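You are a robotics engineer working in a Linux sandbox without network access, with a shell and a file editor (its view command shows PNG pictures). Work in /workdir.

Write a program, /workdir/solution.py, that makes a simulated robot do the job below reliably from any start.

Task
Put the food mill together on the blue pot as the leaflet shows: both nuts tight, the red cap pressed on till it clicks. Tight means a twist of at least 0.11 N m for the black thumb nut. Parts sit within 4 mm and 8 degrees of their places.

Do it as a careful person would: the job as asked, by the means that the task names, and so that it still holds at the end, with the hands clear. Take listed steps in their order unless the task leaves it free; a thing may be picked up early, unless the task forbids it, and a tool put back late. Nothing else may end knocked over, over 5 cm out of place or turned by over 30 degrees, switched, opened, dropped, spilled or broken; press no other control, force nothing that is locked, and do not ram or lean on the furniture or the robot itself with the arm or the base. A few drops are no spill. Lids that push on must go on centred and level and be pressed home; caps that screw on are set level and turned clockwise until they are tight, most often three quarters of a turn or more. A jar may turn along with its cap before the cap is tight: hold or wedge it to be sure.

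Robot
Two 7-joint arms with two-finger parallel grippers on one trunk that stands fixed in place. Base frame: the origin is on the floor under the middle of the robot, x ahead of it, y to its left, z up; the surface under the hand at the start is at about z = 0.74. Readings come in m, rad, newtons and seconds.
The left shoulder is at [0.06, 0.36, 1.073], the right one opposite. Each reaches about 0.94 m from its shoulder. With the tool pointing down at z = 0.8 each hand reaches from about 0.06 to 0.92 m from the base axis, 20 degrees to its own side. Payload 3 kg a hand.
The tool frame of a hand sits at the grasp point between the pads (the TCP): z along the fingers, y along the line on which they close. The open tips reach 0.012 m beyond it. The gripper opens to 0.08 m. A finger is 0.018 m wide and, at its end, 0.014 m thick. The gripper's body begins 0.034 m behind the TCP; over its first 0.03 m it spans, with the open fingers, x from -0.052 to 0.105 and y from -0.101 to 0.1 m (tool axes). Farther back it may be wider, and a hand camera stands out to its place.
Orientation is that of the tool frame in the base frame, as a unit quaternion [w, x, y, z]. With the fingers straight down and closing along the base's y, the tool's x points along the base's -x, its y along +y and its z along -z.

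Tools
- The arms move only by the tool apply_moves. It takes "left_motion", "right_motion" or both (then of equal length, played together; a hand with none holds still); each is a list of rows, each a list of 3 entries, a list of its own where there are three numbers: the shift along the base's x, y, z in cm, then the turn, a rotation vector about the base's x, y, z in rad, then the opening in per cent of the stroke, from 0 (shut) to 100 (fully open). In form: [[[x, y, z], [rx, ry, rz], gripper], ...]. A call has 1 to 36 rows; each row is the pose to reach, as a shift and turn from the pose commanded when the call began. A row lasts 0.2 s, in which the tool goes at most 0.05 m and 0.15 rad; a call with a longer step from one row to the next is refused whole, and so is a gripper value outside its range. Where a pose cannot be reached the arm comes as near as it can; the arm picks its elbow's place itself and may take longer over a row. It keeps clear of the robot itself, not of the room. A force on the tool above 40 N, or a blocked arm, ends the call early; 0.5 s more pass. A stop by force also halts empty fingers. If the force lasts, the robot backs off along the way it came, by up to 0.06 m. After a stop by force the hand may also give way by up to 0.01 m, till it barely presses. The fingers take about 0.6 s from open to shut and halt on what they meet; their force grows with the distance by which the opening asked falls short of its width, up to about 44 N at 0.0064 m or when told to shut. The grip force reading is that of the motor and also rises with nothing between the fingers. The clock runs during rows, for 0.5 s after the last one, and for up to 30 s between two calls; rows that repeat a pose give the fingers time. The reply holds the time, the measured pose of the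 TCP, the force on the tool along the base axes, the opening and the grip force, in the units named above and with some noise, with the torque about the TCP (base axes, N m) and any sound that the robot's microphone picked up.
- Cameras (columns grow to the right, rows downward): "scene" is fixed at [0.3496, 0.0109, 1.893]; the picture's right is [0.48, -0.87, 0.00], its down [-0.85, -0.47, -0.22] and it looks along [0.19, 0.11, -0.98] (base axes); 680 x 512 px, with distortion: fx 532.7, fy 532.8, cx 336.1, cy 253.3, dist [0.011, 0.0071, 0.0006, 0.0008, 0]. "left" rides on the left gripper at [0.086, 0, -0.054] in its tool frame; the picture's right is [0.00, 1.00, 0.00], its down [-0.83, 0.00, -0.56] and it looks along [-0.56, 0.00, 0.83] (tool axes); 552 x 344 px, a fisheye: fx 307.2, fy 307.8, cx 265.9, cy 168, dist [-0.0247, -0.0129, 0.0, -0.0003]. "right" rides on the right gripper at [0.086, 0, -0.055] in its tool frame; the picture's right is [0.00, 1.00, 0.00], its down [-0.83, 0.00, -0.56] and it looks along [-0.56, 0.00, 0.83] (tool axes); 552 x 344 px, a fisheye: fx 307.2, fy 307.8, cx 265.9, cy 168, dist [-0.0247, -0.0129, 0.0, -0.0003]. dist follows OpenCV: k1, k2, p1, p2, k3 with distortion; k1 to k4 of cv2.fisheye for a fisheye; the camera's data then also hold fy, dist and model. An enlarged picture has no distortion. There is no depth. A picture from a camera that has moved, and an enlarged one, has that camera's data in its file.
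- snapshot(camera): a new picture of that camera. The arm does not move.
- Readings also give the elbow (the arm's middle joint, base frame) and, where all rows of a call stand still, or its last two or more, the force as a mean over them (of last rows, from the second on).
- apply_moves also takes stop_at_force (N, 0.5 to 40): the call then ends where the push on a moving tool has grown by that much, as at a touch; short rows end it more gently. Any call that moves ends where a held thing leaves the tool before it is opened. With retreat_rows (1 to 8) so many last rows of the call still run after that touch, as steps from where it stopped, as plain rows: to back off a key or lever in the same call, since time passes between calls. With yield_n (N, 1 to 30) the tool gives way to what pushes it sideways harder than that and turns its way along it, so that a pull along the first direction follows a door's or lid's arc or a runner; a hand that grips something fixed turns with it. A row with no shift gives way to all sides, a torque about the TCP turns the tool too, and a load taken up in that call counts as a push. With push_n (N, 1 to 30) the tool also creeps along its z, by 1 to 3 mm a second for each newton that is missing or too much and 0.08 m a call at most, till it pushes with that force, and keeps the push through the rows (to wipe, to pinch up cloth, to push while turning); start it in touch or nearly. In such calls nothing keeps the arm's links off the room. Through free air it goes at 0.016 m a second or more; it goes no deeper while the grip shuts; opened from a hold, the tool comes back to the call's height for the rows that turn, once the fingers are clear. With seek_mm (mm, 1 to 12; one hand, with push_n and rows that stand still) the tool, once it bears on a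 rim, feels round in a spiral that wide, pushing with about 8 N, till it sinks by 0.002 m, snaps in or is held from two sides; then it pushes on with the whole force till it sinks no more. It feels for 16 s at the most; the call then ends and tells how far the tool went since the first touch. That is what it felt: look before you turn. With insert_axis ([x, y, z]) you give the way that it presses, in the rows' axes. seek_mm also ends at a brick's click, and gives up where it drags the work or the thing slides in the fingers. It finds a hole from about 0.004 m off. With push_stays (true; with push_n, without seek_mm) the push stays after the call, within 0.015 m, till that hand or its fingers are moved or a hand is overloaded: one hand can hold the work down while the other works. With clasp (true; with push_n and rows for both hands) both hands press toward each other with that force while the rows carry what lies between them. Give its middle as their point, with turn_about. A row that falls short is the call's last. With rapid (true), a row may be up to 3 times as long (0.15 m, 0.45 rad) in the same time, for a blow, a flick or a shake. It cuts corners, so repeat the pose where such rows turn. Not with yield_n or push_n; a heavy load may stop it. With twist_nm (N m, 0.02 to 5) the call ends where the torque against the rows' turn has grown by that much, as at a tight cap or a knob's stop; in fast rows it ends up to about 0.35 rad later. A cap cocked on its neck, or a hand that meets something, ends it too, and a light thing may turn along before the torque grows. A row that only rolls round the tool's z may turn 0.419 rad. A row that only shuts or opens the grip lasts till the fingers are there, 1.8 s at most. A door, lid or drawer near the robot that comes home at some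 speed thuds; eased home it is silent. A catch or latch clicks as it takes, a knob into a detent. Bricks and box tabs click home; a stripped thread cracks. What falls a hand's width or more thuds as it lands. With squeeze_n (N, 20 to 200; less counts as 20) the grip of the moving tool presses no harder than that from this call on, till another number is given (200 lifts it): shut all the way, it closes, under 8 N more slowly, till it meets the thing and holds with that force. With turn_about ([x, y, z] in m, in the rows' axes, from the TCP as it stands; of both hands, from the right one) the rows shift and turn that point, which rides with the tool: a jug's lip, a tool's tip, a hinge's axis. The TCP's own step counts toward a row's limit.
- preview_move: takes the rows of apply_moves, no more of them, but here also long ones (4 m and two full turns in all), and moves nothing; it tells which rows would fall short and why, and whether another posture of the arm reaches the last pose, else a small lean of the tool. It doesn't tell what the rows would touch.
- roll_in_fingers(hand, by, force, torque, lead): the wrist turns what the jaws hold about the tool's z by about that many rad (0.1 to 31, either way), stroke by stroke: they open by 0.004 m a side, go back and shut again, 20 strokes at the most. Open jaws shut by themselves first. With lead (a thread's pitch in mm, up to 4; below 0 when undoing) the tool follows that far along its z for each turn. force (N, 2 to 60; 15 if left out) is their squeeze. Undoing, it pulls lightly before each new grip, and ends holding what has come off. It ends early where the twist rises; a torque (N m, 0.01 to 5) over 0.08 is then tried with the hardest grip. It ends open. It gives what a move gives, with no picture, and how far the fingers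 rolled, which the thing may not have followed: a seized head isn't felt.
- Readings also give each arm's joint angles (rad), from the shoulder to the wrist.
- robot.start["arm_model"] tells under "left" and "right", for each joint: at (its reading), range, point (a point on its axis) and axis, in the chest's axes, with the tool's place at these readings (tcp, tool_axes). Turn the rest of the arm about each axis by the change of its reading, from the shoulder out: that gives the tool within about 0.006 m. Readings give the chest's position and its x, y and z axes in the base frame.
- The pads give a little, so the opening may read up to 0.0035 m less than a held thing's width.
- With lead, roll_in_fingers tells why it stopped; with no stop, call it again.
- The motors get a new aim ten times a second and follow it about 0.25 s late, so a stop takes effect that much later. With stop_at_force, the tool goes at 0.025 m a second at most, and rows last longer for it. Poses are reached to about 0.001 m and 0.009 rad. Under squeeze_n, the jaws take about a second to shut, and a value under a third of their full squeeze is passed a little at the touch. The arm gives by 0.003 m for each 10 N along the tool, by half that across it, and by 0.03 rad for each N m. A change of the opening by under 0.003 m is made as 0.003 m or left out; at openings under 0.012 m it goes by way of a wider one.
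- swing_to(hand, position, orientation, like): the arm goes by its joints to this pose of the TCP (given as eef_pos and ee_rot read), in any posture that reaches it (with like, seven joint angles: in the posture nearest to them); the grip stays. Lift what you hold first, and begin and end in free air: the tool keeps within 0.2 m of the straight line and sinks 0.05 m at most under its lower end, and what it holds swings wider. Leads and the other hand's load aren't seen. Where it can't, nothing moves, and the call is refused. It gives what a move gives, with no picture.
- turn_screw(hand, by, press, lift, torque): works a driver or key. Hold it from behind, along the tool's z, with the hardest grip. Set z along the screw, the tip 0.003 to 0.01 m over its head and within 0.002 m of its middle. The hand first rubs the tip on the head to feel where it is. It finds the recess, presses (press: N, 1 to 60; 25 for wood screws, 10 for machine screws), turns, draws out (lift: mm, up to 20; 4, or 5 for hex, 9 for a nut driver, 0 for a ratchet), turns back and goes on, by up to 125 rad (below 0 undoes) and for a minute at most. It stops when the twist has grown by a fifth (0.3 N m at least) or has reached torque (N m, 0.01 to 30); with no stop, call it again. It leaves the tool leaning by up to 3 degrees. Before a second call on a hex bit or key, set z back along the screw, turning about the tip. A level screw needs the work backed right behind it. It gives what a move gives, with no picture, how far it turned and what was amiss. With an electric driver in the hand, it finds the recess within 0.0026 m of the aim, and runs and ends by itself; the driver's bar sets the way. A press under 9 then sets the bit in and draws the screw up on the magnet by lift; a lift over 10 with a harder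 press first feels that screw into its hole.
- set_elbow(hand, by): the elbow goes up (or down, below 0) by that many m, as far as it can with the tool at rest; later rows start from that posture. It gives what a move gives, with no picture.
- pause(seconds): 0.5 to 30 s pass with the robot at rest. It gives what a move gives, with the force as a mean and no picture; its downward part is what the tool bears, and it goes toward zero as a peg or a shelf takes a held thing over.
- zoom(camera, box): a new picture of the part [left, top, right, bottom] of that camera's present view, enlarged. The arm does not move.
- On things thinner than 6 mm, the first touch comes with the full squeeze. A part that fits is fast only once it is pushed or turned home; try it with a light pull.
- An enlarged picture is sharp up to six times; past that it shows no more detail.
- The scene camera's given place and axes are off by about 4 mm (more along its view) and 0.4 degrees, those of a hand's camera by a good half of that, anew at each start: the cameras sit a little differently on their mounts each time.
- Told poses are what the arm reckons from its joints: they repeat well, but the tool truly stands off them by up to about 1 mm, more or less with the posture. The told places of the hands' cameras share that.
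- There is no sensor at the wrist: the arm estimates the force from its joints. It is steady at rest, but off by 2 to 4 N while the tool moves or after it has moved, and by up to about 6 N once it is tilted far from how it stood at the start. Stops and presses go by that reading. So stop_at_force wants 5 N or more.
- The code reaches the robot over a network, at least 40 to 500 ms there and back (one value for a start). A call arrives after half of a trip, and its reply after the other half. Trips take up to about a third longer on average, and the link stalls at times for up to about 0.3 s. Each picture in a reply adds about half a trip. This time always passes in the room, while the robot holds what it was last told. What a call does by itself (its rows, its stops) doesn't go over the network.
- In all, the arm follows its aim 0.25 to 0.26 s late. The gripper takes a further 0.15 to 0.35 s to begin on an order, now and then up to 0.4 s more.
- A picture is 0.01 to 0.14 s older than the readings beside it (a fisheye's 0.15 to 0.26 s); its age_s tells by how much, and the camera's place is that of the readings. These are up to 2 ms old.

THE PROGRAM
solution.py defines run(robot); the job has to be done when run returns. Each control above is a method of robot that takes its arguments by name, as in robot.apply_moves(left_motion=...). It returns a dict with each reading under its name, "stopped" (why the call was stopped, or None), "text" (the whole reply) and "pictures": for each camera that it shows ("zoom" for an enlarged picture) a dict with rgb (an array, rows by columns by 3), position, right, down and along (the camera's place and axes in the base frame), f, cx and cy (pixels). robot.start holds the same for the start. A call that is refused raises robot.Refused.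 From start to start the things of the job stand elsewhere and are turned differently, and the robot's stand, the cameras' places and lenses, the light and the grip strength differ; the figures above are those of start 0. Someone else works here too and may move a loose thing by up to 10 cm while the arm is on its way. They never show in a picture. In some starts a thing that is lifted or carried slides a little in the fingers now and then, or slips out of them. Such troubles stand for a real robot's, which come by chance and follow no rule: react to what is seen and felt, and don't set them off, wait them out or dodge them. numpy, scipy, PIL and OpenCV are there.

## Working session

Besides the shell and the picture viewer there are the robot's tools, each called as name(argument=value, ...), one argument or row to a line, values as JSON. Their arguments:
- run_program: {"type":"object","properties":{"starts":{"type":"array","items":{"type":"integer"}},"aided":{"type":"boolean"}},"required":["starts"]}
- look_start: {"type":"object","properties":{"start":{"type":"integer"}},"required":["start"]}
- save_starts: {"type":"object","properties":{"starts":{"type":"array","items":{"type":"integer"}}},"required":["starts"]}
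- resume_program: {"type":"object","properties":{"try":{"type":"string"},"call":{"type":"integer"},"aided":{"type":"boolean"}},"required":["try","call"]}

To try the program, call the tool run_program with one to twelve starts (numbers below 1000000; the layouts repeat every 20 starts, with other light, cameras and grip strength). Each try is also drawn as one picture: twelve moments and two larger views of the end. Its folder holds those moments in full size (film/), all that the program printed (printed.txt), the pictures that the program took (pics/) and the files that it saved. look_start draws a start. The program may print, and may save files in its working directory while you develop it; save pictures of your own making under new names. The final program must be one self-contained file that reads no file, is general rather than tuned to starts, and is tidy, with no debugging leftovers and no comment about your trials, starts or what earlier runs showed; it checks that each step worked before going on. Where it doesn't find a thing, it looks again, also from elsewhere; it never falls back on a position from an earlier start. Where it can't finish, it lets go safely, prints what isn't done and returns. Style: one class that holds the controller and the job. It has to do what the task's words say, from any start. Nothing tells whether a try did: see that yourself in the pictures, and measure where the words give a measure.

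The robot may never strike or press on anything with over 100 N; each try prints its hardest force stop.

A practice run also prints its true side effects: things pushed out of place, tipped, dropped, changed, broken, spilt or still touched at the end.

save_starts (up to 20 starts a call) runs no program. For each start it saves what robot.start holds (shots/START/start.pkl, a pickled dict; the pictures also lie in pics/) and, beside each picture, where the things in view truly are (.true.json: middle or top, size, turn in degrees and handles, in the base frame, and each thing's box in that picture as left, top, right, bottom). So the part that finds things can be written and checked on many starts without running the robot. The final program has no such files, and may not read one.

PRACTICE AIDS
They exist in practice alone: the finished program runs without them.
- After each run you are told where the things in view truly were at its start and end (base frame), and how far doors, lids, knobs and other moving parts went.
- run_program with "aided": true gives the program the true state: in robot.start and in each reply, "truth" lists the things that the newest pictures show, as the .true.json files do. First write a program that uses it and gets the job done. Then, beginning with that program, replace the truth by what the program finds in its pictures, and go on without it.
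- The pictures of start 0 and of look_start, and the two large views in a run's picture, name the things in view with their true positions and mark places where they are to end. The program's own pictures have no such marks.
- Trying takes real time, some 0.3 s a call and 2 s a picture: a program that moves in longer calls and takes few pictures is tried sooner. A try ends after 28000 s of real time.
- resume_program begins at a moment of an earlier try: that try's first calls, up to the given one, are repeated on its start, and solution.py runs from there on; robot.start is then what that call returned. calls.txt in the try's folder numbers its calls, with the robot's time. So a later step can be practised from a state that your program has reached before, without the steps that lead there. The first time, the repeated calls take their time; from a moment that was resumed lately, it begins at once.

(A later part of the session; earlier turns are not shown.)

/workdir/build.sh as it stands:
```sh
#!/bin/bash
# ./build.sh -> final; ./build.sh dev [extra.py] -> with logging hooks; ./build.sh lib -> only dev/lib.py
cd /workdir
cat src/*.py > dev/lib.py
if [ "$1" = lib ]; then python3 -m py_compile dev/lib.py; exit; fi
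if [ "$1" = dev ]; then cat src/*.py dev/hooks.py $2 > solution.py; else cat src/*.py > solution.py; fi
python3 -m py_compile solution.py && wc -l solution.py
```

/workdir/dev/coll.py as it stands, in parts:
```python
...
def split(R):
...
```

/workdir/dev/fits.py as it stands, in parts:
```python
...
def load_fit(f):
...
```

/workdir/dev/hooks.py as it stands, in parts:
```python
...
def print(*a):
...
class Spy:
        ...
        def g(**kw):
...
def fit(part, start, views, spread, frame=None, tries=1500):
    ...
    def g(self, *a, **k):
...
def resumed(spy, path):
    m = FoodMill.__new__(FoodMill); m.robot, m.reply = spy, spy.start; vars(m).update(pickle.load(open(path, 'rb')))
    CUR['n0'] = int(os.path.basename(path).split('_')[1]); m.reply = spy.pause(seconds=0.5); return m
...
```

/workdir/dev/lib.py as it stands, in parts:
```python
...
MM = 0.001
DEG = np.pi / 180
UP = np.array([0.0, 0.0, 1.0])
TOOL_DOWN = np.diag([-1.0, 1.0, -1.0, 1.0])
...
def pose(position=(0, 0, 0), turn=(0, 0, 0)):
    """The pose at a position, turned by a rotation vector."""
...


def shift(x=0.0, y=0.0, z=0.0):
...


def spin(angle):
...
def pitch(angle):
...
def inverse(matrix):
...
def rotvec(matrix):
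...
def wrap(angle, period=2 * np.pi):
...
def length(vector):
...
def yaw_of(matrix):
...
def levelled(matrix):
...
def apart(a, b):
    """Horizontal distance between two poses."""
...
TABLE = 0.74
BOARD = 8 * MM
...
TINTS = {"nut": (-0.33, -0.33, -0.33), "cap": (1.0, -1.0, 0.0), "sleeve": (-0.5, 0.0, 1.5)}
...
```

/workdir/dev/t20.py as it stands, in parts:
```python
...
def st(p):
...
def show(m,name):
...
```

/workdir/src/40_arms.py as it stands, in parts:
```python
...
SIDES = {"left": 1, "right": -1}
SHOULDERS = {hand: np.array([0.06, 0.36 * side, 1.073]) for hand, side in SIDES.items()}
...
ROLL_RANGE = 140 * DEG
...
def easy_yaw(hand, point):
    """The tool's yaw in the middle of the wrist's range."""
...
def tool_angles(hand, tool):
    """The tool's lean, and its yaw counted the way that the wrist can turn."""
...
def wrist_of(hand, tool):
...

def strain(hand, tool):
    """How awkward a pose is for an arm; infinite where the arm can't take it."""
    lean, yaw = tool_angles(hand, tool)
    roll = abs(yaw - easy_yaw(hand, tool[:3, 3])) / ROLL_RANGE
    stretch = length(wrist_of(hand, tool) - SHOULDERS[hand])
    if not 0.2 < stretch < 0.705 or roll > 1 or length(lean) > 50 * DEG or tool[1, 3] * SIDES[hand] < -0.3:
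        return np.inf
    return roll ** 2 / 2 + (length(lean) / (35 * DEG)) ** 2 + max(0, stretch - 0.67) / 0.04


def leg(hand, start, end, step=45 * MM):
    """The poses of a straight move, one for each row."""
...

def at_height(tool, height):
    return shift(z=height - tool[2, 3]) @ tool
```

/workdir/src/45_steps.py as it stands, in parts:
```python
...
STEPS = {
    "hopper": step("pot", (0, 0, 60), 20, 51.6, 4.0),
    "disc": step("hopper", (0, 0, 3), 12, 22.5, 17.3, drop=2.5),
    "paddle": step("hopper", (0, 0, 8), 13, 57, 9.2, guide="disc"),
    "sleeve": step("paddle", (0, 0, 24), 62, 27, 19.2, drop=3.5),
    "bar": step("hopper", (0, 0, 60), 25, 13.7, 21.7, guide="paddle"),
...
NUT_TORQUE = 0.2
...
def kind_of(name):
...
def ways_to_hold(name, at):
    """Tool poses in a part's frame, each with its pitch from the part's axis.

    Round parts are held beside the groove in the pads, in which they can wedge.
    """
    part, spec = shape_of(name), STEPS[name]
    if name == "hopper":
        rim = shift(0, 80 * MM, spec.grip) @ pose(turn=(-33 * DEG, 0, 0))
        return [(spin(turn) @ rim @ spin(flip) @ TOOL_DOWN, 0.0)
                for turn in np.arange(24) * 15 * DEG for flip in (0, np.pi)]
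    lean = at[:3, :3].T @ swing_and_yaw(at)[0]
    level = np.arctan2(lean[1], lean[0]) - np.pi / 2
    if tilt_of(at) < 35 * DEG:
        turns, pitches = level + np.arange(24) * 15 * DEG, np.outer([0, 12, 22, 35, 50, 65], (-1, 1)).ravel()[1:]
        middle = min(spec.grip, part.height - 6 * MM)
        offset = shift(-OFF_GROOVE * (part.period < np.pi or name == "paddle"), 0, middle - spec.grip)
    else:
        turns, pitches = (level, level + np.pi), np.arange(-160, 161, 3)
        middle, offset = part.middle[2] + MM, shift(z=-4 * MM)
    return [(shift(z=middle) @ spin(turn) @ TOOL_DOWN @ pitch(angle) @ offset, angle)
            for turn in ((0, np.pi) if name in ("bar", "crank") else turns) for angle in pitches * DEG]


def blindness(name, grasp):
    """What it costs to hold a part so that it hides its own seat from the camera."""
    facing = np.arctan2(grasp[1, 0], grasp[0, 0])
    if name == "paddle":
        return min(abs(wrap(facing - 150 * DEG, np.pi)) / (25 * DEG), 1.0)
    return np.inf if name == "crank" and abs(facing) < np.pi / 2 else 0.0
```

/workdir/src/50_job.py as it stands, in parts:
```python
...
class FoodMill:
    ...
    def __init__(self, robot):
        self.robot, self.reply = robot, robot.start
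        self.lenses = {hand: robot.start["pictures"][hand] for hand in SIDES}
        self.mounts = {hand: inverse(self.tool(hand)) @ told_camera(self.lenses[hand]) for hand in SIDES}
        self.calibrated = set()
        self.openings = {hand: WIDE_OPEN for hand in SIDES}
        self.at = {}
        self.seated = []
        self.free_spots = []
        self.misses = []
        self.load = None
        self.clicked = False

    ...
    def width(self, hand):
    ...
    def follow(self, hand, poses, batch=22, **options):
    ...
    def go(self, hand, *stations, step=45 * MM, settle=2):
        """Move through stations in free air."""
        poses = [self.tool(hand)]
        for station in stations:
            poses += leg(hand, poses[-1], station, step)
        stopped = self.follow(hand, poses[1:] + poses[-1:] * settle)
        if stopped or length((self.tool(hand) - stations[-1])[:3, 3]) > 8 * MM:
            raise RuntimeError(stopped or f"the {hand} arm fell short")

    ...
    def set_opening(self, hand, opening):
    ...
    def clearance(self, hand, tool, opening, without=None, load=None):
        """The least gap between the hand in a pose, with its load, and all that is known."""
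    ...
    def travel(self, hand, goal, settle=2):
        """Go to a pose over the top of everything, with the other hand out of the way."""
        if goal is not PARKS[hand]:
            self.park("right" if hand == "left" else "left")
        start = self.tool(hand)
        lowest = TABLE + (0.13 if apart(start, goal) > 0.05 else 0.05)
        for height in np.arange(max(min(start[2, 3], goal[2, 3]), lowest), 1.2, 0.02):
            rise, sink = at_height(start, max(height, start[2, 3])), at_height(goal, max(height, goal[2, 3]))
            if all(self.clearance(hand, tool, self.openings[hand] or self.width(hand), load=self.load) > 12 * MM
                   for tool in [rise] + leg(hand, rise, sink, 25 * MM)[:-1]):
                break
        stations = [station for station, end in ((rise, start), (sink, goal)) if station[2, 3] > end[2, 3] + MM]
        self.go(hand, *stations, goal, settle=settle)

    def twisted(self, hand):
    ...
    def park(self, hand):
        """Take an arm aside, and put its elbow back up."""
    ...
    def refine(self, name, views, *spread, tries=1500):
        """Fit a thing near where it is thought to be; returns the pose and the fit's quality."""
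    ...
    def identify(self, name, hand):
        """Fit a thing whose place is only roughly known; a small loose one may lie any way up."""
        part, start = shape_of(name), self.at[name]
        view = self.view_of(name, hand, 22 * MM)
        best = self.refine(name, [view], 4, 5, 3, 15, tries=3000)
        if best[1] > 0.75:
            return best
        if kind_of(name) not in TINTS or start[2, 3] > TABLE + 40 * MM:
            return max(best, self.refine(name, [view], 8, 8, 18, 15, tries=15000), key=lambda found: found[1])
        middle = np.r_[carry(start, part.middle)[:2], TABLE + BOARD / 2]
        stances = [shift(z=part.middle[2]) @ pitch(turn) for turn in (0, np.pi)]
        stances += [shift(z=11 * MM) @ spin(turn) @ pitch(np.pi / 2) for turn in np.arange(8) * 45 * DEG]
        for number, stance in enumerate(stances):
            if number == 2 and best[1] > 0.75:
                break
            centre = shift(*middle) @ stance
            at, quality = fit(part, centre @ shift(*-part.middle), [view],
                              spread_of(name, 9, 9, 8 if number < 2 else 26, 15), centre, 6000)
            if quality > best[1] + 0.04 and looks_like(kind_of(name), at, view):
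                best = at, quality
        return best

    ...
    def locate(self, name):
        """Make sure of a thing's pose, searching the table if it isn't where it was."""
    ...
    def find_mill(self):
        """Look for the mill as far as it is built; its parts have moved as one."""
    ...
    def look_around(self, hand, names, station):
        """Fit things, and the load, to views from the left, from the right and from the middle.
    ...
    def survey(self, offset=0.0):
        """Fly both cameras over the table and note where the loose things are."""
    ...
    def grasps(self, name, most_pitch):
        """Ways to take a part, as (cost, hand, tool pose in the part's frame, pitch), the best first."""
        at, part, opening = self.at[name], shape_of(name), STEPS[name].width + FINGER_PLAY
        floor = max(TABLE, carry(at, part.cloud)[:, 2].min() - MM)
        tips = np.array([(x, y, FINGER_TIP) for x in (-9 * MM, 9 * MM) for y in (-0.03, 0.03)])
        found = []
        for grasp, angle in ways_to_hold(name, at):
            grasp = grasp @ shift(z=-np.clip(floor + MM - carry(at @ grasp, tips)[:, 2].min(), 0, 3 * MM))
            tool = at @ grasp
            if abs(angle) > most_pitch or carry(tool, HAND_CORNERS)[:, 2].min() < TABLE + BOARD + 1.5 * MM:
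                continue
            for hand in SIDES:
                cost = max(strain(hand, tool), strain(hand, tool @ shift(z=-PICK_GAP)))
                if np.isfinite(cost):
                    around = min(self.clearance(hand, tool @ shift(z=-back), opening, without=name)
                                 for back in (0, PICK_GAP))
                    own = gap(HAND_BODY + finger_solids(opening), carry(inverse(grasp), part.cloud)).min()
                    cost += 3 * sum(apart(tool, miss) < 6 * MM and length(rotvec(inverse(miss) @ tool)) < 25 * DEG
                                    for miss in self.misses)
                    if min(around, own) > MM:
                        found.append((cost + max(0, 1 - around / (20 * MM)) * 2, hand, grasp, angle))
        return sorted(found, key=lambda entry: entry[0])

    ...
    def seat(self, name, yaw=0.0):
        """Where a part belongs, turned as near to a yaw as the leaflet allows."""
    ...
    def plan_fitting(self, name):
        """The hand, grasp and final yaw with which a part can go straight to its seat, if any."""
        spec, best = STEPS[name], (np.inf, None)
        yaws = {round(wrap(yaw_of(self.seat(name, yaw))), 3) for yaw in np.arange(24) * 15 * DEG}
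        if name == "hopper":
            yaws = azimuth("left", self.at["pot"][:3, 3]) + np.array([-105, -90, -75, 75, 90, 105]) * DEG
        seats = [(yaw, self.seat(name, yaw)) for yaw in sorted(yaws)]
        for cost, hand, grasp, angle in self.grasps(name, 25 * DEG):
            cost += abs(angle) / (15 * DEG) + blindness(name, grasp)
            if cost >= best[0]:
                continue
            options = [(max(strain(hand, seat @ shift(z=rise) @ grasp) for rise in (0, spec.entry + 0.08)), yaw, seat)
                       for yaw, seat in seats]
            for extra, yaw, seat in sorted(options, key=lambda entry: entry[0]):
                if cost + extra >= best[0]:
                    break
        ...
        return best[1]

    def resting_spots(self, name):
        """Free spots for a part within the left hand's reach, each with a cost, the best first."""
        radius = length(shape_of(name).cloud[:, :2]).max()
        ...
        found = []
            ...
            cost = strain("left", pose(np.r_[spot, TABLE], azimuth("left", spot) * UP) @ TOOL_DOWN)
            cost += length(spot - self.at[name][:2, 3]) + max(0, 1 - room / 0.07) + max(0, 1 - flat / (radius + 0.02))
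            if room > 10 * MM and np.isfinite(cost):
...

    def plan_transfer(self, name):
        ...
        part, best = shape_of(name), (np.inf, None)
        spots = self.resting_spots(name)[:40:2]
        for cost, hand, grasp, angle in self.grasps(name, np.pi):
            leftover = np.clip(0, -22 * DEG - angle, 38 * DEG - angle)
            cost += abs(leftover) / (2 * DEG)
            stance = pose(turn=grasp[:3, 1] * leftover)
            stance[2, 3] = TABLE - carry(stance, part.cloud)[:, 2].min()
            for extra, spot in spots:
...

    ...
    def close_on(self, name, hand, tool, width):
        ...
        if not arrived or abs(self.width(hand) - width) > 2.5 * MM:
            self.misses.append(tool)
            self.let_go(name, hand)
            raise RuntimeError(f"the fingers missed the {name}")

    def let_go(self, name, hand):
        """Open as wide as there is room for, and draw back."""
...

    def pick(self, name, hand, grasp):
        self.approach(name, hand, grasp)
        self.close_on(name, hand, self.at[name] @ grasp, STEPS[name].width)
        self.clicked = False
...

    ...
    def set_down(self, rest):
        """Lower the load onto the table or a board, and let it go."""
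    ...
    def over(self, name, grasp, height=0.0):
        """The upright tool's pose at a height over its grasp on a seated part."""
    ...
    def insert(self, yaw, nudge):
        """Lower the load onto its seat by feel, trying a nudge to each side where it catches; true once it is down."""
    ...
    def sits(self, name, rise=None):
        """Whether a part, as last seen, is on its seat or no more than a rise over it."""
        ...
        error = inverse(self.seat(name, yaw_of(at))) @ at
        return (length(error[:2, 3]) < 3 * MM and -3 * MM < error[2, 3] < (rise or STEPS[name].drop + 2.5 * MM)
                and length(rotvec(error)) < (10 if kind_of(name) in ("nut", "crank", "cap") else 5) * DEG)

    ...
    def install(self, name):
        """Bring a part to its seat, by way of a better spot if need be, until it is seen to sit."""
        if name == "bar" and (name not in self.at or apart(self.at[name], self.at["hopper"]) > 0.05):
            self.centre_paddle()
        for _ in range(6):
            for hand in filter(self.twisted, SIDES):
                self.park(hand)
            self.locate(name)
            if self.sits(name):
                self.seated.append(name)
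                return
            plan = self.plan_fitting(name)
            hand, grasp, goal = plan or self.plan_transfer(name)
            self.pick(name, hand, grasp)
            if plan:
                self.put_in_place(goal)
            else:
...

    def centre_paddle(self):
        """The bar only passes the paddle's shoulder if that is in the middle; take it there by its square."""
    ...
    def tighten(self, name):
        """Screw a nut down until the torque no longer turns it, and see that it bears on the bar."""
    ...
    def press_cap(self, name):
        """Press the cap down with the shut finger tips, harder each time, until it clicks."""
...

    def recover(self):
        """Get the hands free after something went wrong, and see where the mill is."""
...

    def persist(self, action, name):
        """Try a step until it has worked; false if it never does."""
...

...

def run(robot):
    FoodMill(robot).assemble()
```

```bash
cd /workdir && cp -r src old/src_023 && python3 - <<'E'
import re
def sub(path, old, new):
    s=open(path).read(); assert s.count(old)==1, (path, old[:60], s.count(old)); open(path,'w').write(s.replace(old,new))
A='src/40_arms.py'; J='src/50_job.py'; S='src/45_steps.py'
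sub(A,'''def strain(hand, tool):
    """How awkward a pose is for an arm; infinite where the arm can't take it."""
    lean, yaw = tool_angles(hand, tool)
    roll = abs(yaw - easy_yaw(hand, tool[:3, 3])) / ROLL_RANGE
    stretch = length(wrist_of(hand, tool) - SHOULDERS[hand])
    if not 0.2 < stretch < 0.705 or roll > 1 or length(lean) > 50 * DEG or tool[1, 3] * SIDES[hand] < -0.3:
        return np.inf
''','''def stretch_of(hand, tool):
    return length(wrist_of(hand, tool) - SHOULDERS[hand])


def strain(hand, tool):
    """How awkward a pose is for an arm; infinite where the arm can't take it."""
    lean, yaw = tool_angles(hand, tool)
    roll = abs(yaw - easy_yaw(hand, tool[:3, 3])) / ROLL_RANGE
    stretch, (ahead, aside, _) = stretch_of(hand, tool), wrist_of(hand, tool)
    across_body = tool[1, 3] * SIDES[hand] < -0.3 or (aside * SIDES[hand] < 0 and ahead < 0.25)
    if not 0.2 < stretch < 0.705 or roll > 1 or length(lean) > 50 * DEG or across_body:
        return np.inf
''')
sub(A,'''def at_height(tool, height):''','''def detour(hand, start, end):
    """A station farther out, where a straight move would fold the arm up too tightly."""
    nearest = min(leg(hand, start, end), key=lambda tool: stretch_of(hand, tool))
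    lack = min(0.25, stretch_of(hand, start), stretch_of(hand, end)) - stretch_of(hand, nearest)
    return [shift(x=2 * lack) @ nearest] if lack > 0.02 else []


def through(hand, start, stations, step=45 * MM):
    """The poses of straight moves through stations."""
    poses = [start]
    for station in stations:
        poses += leg(hand, poses[-1], station, step)
    return poses[1:]


def at_height(tool, height):''')
sub(J,'''        poses = [self.tool(hand)]
        for station in stations:
            poses += leg(hand, poses[-1], station, step)
        stopped = self.follow(hand, poses[1:] + poses[-1:] * settle)
''','''        poses = through(hand, self.tool(hand), stations, step)
        stopped = self.follow(hand, poses + poses[-1:] * settle)
''')
sub(J,'''            if all(self.clearance(hand, tool, self.openings[hand] or self.width(hand), load=self.load) > 12 * MM
                   for tool in [rise] + leg(hand, rise, sink, 25 * MM)[:-1]):
                break
        stations = [station for station, end in ((rise, start), (sink, goal)) if station[2, 3] > end[2, 3] + MM]
        self.go(hand, *stations, goal, settle=settle)
''','''            way = detour(hand, rise, sink)
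            if all(self.clearance(hand, tool, self.openings[hand] or self.width(hand), load=self.load) > 12 * MM
                   for tool in [rise] + through(hand, rise, way + [sink], 25 * MM)[:-1]):
                break
        up, down = ([high] if high[2, 3] > low[2, 3] + MM else [] for high, low in ((rise, start), (sink, goal)))
        self.go(hand, *up, *way, *down, goal, settle=settle)
''')
sub(J,'''        best = self.refine(name, [view], 4, 5, 3, 15, tries=3000)
        if best[1] > 0.75:
            return best
        if kind_of(name) not in TINTS or start[2, 3] > TABLE + 40 * MM:
            return max(best, self.refine(name, [view], 8, 8, 18, 15, tries=15000), key=lambda found: found[1])
''','''        best = self.refine(name, [view], 4, 5, 3, 15, tries=3000)
        on_table = start[2, 3] < TABLE + 40 * MM
        if best[1] > (0.95 if on_table and kind_of(name) not in TINTS else 0.75):
            return best
        if kind_of(name) not in TINTS or not on_table:
            wider = self.refine(name, [view], 8, 8, 18, 15, tries=15000)
            return wider if wider[1] > best[1] + 0.04 else best
''')
sub(J,'''                    cost += 3 * sum(apart(tool, miss) < 6 * MM and length(rotvec(inverse(miss) @ tool)) < 25 * DEG
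                                    for miss in self.misses)
''','''                    cost += 3 * sum(apart(tool, tried) < 6 * MM and length(rotvec(inverse(tried) @ tool)) < 25 * DEG
                                    for tried in self.tried[hand])
''')
sub(J,'''        self.misses = []
''','''        self.tried = {hand: [] for hand in SIDES}
''')
sub(J,'''            self.misses.append(tool)
''','')
sub(J,'''    def pick(self, name, hand, grasp):
''','''    def pick(self, name, hand, grasp):
        self.tried[hand].append(self.at[name] @ grasp)
''')
sub(J,'''        for _ in range(6):
            self.reply = self.robot.roll_in_fingers(hand=hand, by=20, force=15, torque=NUT_TORQUE, lead=1)
            tight = "torque asked" in self.reply["text"] and self.reply["fingers rolled"] < 0.3
            if tight:
                break
        self.let_go(name, hand)
        self.find_mill()
        self.at[name] = at_height(self.at[name], self.seat(name)[2, 3] if tight else self.at[name][2, 3])
        self.look_around(hand, ("bar", name), lambda side: self.over(name, grasp, 28 * MM))
        if not tight or not self.sits(name, 1.5 * MM):
            raise RuntimeError(f"{name} isn't tight on the bar")
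''','''        twists = 0
        for _ in range(6):
            self.reply = self.robot.roll_in_fingers(hand=hand, by=20, force=15, torque=NUT_TORQUE, lead=1)
            stopped = self.reply["stopped"] or ""
            twists = twists + 1 if "torque asked" in stopped else 0
            if twists == 2 or (stopped and not twists):
                break
        self.at[name] = levelled(self.tool(hand) @ inverse(grasp))
        self.let_go(name, hand)
        self.look_around(hand, [name], lambda side: self.over(name, grasp, 28 * MM))
        nut = self.at[name]
        self.find_mill()
        self.at[name] = nut
        if twists < 2 or (nut - self.seat(name))[2, 3] > 2 * MM:
            raise RuntimeError(f"{name} isn't tight on the bar")
''')
sub(J,'''-3 * MM < error[2, 3]''','''-5 * MM < error[2, 3]''')
E
grep -n "misses" src/*.py
```

```text
(no output)
```

```bash
cd /workdir && python3 - <<'E'
def sub(path, old, new):
    s=open(path).read(); assert s.count(old)==1, (path, old[:60], s.count(old)); open(path,'w').write(s.replace(old,new))
A='src/40_arms.py'; J='src/50_job.py'; S='src/45_steps.py'
sub(J,'''        self.at[name] = levelled(self.tool(hand) @ inverse(grasp))
        self.let_go(name, hand)
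        self.look_around(hand, [name], lambda side: self.over(name, grasp, 28 * MM))
        nut = self.at[name]
        self.find_mill()
        self.at[name] = nut
        if twists < 2 or (nut - self.seat(name))[2, 3] > 2 * MM:
            raise RuntimeError(f"{name} isn't tight on the bar")
''','''        self.let_go(name, hand)
        self.find_mill()
        if twists < 2:
            raise RuntimeError(f"{name} isn't tight yet")
        self.at[name] = at_height(self.at[name], self.seat(name)[2, 3])
        self.look_around(hand, [name], lambda side: self.over(name, grasp, 28 * MM))
        if not self.sits(name, 2 * MM):
            raise RuntimeError(f"{name} doesn't bear on the bar")
''')
sub(J,'''length(error[:2, 3]) < 3 * MM and''','''length(error[:2, 3]) < 7 * MM and''')
sub(J,'''            leftover = np.clip(0, -22 * DEG - angle, 38 * DEG - angle)
            cost += abs(leftover) / (2 * DEG)
            stance = pose(turn=grasp[:3, 1] * leftover)
''','''            tilt, extra = release_tilt(name, angle)
            cost += extra
            stance = pose(turn=grasp[:3, 1] * tilt)
''')
sub(J,'''            cost += abs(angle) / (15 * DEG) + blindness(name, grasp)''','''            cost += abs(angle) / (15 * DEG) + handicap(name, grasp)''')
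sub(J,'''                    if min(around, own) > MM:
''','''                    cost += abs(grasp[0, 3]) / (15 * MM) * (name == "bar")
                    if min(around, own) > MM:
''')
sub(S,'''    return [(shift(z=middle) @ spin(turn) @ TOOL_DOWN @ pitch(angle) @ offset, angle)
            for turn in ((0, np.pi) if name in ("bar", "crank") else turns) for angle in pitches * DEG]


def blindness(name, grasp):
    """What it costs to hold a part so that it hides its own seat from the camera."""
    facing = np.arctan2(grasp[1, 0], grasp[0, 0])
    if name == "paddle":
        return min(abs(wrap(facing - 150 * DEG, np.pi)) / (25 * DEG), 1.0)
    return np.inf if name == "crank" and abs(facing) < np.pi / 2 else 0.0
''','''    return [(shift(slide * MM, 0, middle) @ spin(turn) @ TOOL_DOWN @ pitch(angle) @ offset, angle)
            for slide in ((0, -25, 25, -50, 50, -75, 75) if name == "bar" else (0,))
            for turn in ((0, np.pi) if name in ("bar", "crank") else turns) for angle in pitches * DEG]


def handicap(name, grasp):
    """What it costs to fit a part that hangs off its middle, or hides its own seat from the camera."""
    facing = np.arctan2(grasp[1, 0], grasp[0, 0])
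    if name == "paddle":
        return min(abs(wrap(facing - 150 * DEG, np.pi)) / (25 * DEG), 1.0)
    unfit = {"crank": abs(facing) < np.pi / 2, "bar": abs(grasp[0, 3]) > 10 * MM}
    return np.inf if unfit.get(name) else 0.0


def release_tilt(name, angle):
    """The tilt at which to let go of a part held at a pitch, and its cost.

    The part is to fall upright; a small one may be laid on its side on the way there.
    """
    options = [(0.0, np.inf)]
    for stance, cost in [(0, 0)] + [(side * np.pi / 2, 25) for side in (-1, 1) if kind_of(name) in TINTS]:
        tilt = np.clip(stance, -22 * DEG - angle, 38 * DEG - angle)
        if abs(tilt - stance) < 34 * DEG:
            options.append((tilt, cost + abs(tilt - stance) / (2 * DEG)))
    return min(options, key=lambda option: option[1])
''')
sub(J,'''        if name == "bar" and (name not in self.at or apart(self.at[name], self.at["hopper"]) > 0.05):
            self.centre_paddle()
''','''        self.seated = [other for other in self.seated if other != name]
        if name == "bar" and (name not in self.at or apart(self.at[name], self.at["hopper"]) > 0.05):
            self.centre_paddle()
''')
s=open(J).read()
i=s.index('    def persist(self'); j=s.index('def run(robot)')
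s=s[:i]+'''    def do_step(self, name):
        """Find the pot, or fit a part and make it fast."""
        if name == "pot":
            self.survey()
            self.locate(name)
            self.seated.append(name)
            return
        self.install(name)
        if kind_of(name) == "nut":
            self.tighten(name)
        if name == "cap":
            self.press_cap(name)

    def persist(self, name):
        """Try a step until it has worked; false if it never does."""
        for attempt in range(8):
            try:
                if attempt:
                    self.recover()
                self.do_step(name)
                return True
            except (RuntimeError, self.robot.Refused) as trouble:
                print(f"{name}: {trouble}")
        return False

    def withdraw(self):
        """Put down whatever is still held, and take both hands away."""
        for action in (self.free_hands, lambda: self.park("left"), lambda: self.park("right")):
            try:
                action()
            except (RuntimeError, self.robot.Refused) as trouble:
                print(f"taking the hands away: {trouble}")

    def assemble(self):
        """Do the steps in their order, as far as they can be done."""
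        steps = ["pot", *STEPS]
        while steps and self.persist(steps[0]):
            steps.pop(0)
        self.withdraw()
        print("not done: " + ", ".join(steps) if steps else "the food mill is together")


'''+s[j:]
i=s.index('    def recover(self'); j=s.index('    def do_step(self')
s=s[:i]+'''    def free_hands(self):
        """Put a load back where it came from, and open the fingers."""
        load = self.load
        if load and self.width(load.hand) > STEPS[load.name].width / 2:
            self.set_down(load.origin)
        elif load:
            self.load, self.at[load.name] = None, load.origin
        for hand in SIDES:
            if self.openings[hand] == 0:
                self.set_opening(hand, self.width(hand) + 30 * MM)

    def recover(self):
        self.free_hands()
        self.find_mill()

'''+s[j:]
open(J,'w').write(s)
E
grep -n "def set_down" -A8 src/50_job.py; cat dev/t20.py | head -50
```

```text
472:    def set_down(self, rest):
473-        """Lower the load onto the table or a board, and let it go."""
474-        hand, tool = self.load.hand, rest @ inverse(self.load.pose)
475-        self.travel(hand, shift(z=BOARD + 12 * MM) @ tool, settle=0)
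476-        self.feel(hand, shift(z=-2 * MM) @ tool)
477-        self.release()
478-
479-    def over(self, name, grasp, height=0.0):
480-        """The upright tool's pose at a height over its grasp on a seated part."""
import sys,pickle,glob,time; sys.path.insert(0,'/workdir')
from solution import *
np.set_printoptions(precision=3,suppress=True,linewidth=200)
def st(p):
    m=FoodMill.__new__(FoodMill); vars(m).update(pickle.load(open(p,'rb'))); return m
def show(m,name):
    t=time.time(); r=m.plan_fitting(name)
    kind='fit'
    if not r:
        kind='transfer'
        try: r=m.plan_transfer(name)
        except RuntimeError as e: print(name,e); return
    l,y=tool_angles(r[0],m.at[name]@r[1])
    print(name,kind,r[0],'lean',np.degrees(l).round(),'yaw',round(np.degrees(y)),'pitch',round(180-tilt_of(r[1])/DEG), round(np.degrees(r[2])) if kind=='fit' else (r[2][:3,3],round(tilt_of(r[2])/DEG)),f'{time.time()-t:.1f}s')
if __name__=='__main__':
  for s,name in ((1,'disc'),(5,'disc'),(0,'paddle')):
    f=sorted(glob.glob(f'/workdir/runs/013_start{s}/state_*_install.pkl'),key=lambda x:int(x.split('_')[-2]))[-1]
    m=st(f); show(m,name)
```

```bash
cd /workdir && python3 - <<'E'
def sub(path, old, new):
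    s=open(path).read(); assert s.count(old)==1, (path, old[:60], s.count(old)); open(path,'w').write(s.replace(old,new))
A='src/40_arms.py'; J='src/50_job.py'; S='src/45_steps.py'
sub(J,'''(10 if kind_of(name) in ("nut", "crank", "cap") else 5) * DEG)''','''{"nut": 25, "crank": 10, "cap": 10}.get(kind_of(name), 5) * DEG)''')
sub(J,'''    def resting_spots(self, name):
        """Free spots for a part within the left hand's reach, each with a cost, the best first."""''','''    def resting_spots(self, name, origin):
        """Free spots for a part within the left hand's reach, each with a cost, the best first."""''')
sub(J,'''length(spot - self.at[name][:2, 3])''','''length(spot - origin[:2, 3])''')
sub(J,'''self.resting_spots(name)[:40:2]''','''self.resting_spots(name, self.at[name])[:40:2]''')
sub(J,'''        """Put a load back where it came from, and open the fingers."""
        load = self.load
        if load and self.width(load.hand) > STEPS[load.name].width / 2:
            self.set_down(load.origin)
''','''        """Put a load back, or on a free spot if it didn't stand on its own, and open the fingers."""
        load = self.load
        if load and self.width(load.hand) > STEPS[load.name].width / 2:
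            rests = []
            if load.origin[2, 3] > TABLE + BOARD + 1.5 * MM:
                rests = [pose(np.r_[spot, TABLE], yaw_of(load.origin) * UP)
                         for _, spot in self.resting_spots(load.name, load.origin)]
            rests = [rest for rest in rests if np.isfinite(strain(load.hand, rest @ inverse(load.pose)))]
            self.set_down((rests + [load.origin])[0])
''')
E
./build.sh dev && sed -i 's/^from solution import/sys.path.insert(0,"\/workdir\/dev"); from lib import/; s/^def st(p):/def st(p):/' dev/t20.py && python3 - <<'E'
import re
s=open('/workdir/dev/t20.py').read()
s=s.replace("vars(m).update(pickle.load(open(p,'rb'))); return m","vars(m).update(pickle.load(open(p,'rb'))); vars(m).setdefault('tried',{'left':[],'right':[]}); return m")
s=s[:s.index("if __name__")]
open('/workdir/dev/t20.py','w').write(s)
s=open('/workdir/dev/hooks.py').read()
s=s.replace("vars(m).update(pickle.load(open(path, 'rb')))","vars(m).update(pickle.load(open(path, 'rb'))); vars(m).setdefault('tried', {h: [] for h in SIDES})")
open('/workdir/dev/hooks.py','w').write(s)
E
cat > /tmp/a.py <<'E'
import sys; sys.path.insert(0,'/workdir/dev')
from t20 import *
from fits import load_fit
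def last(run,k=-1): return sorted(glob.glob(f'/workdir/runs/{run}/state_*_install.pkl'),key=lambda x:int(x.split('_')[-2]))[k]
m=st(last('023_start9')); d=load_fit('/workdir/runs/023_start9/fit064_bar.pkl')
m.at['bar']=fit(d['part'],d['start'],d['views'],[8*MM,8*MM,8*MM,18*DEG,18*DEG,15*DEG],d['start']@shift(*d['part'].middle),15000)[0]
show(m,'bar'); print([(round(c,1),h,round(g[0,3]*1000),round(a/DEG)) for c,h,g,a in m.grasps('bar',np.pi)][:8])
m=st(last('023_start6')); show(m,'nut 2')
E
python3 /tmp/a.py
```

```text
1507 solution.py
bar transfer left lean [ 15. -11.   0.] yaw 8 pitch 12 (array([0.6, 0.6, 0.7]), 0) 1.3s
[(np.float64(4.6), 'left', -31, 22), (np.float64(4.8), 'left', -53, -12), (np.float64(4.9), 'left', -56, 22), (np.float64(5.2), 'left', -53, 12), (np.float64(5.6), 'left', -78, -12), (np.float64(5.9), 'left', -78, 12), (np.float64(6.4), 'left', -81, 22), (np.float64(6.5), 'left', -75, 0)]
nut 2 transfer right lean [ 0. -1.  0.] yaw 3 pitch 89 (array([ 0.4, -0.2,  0.8]), 90) 1.2s
```

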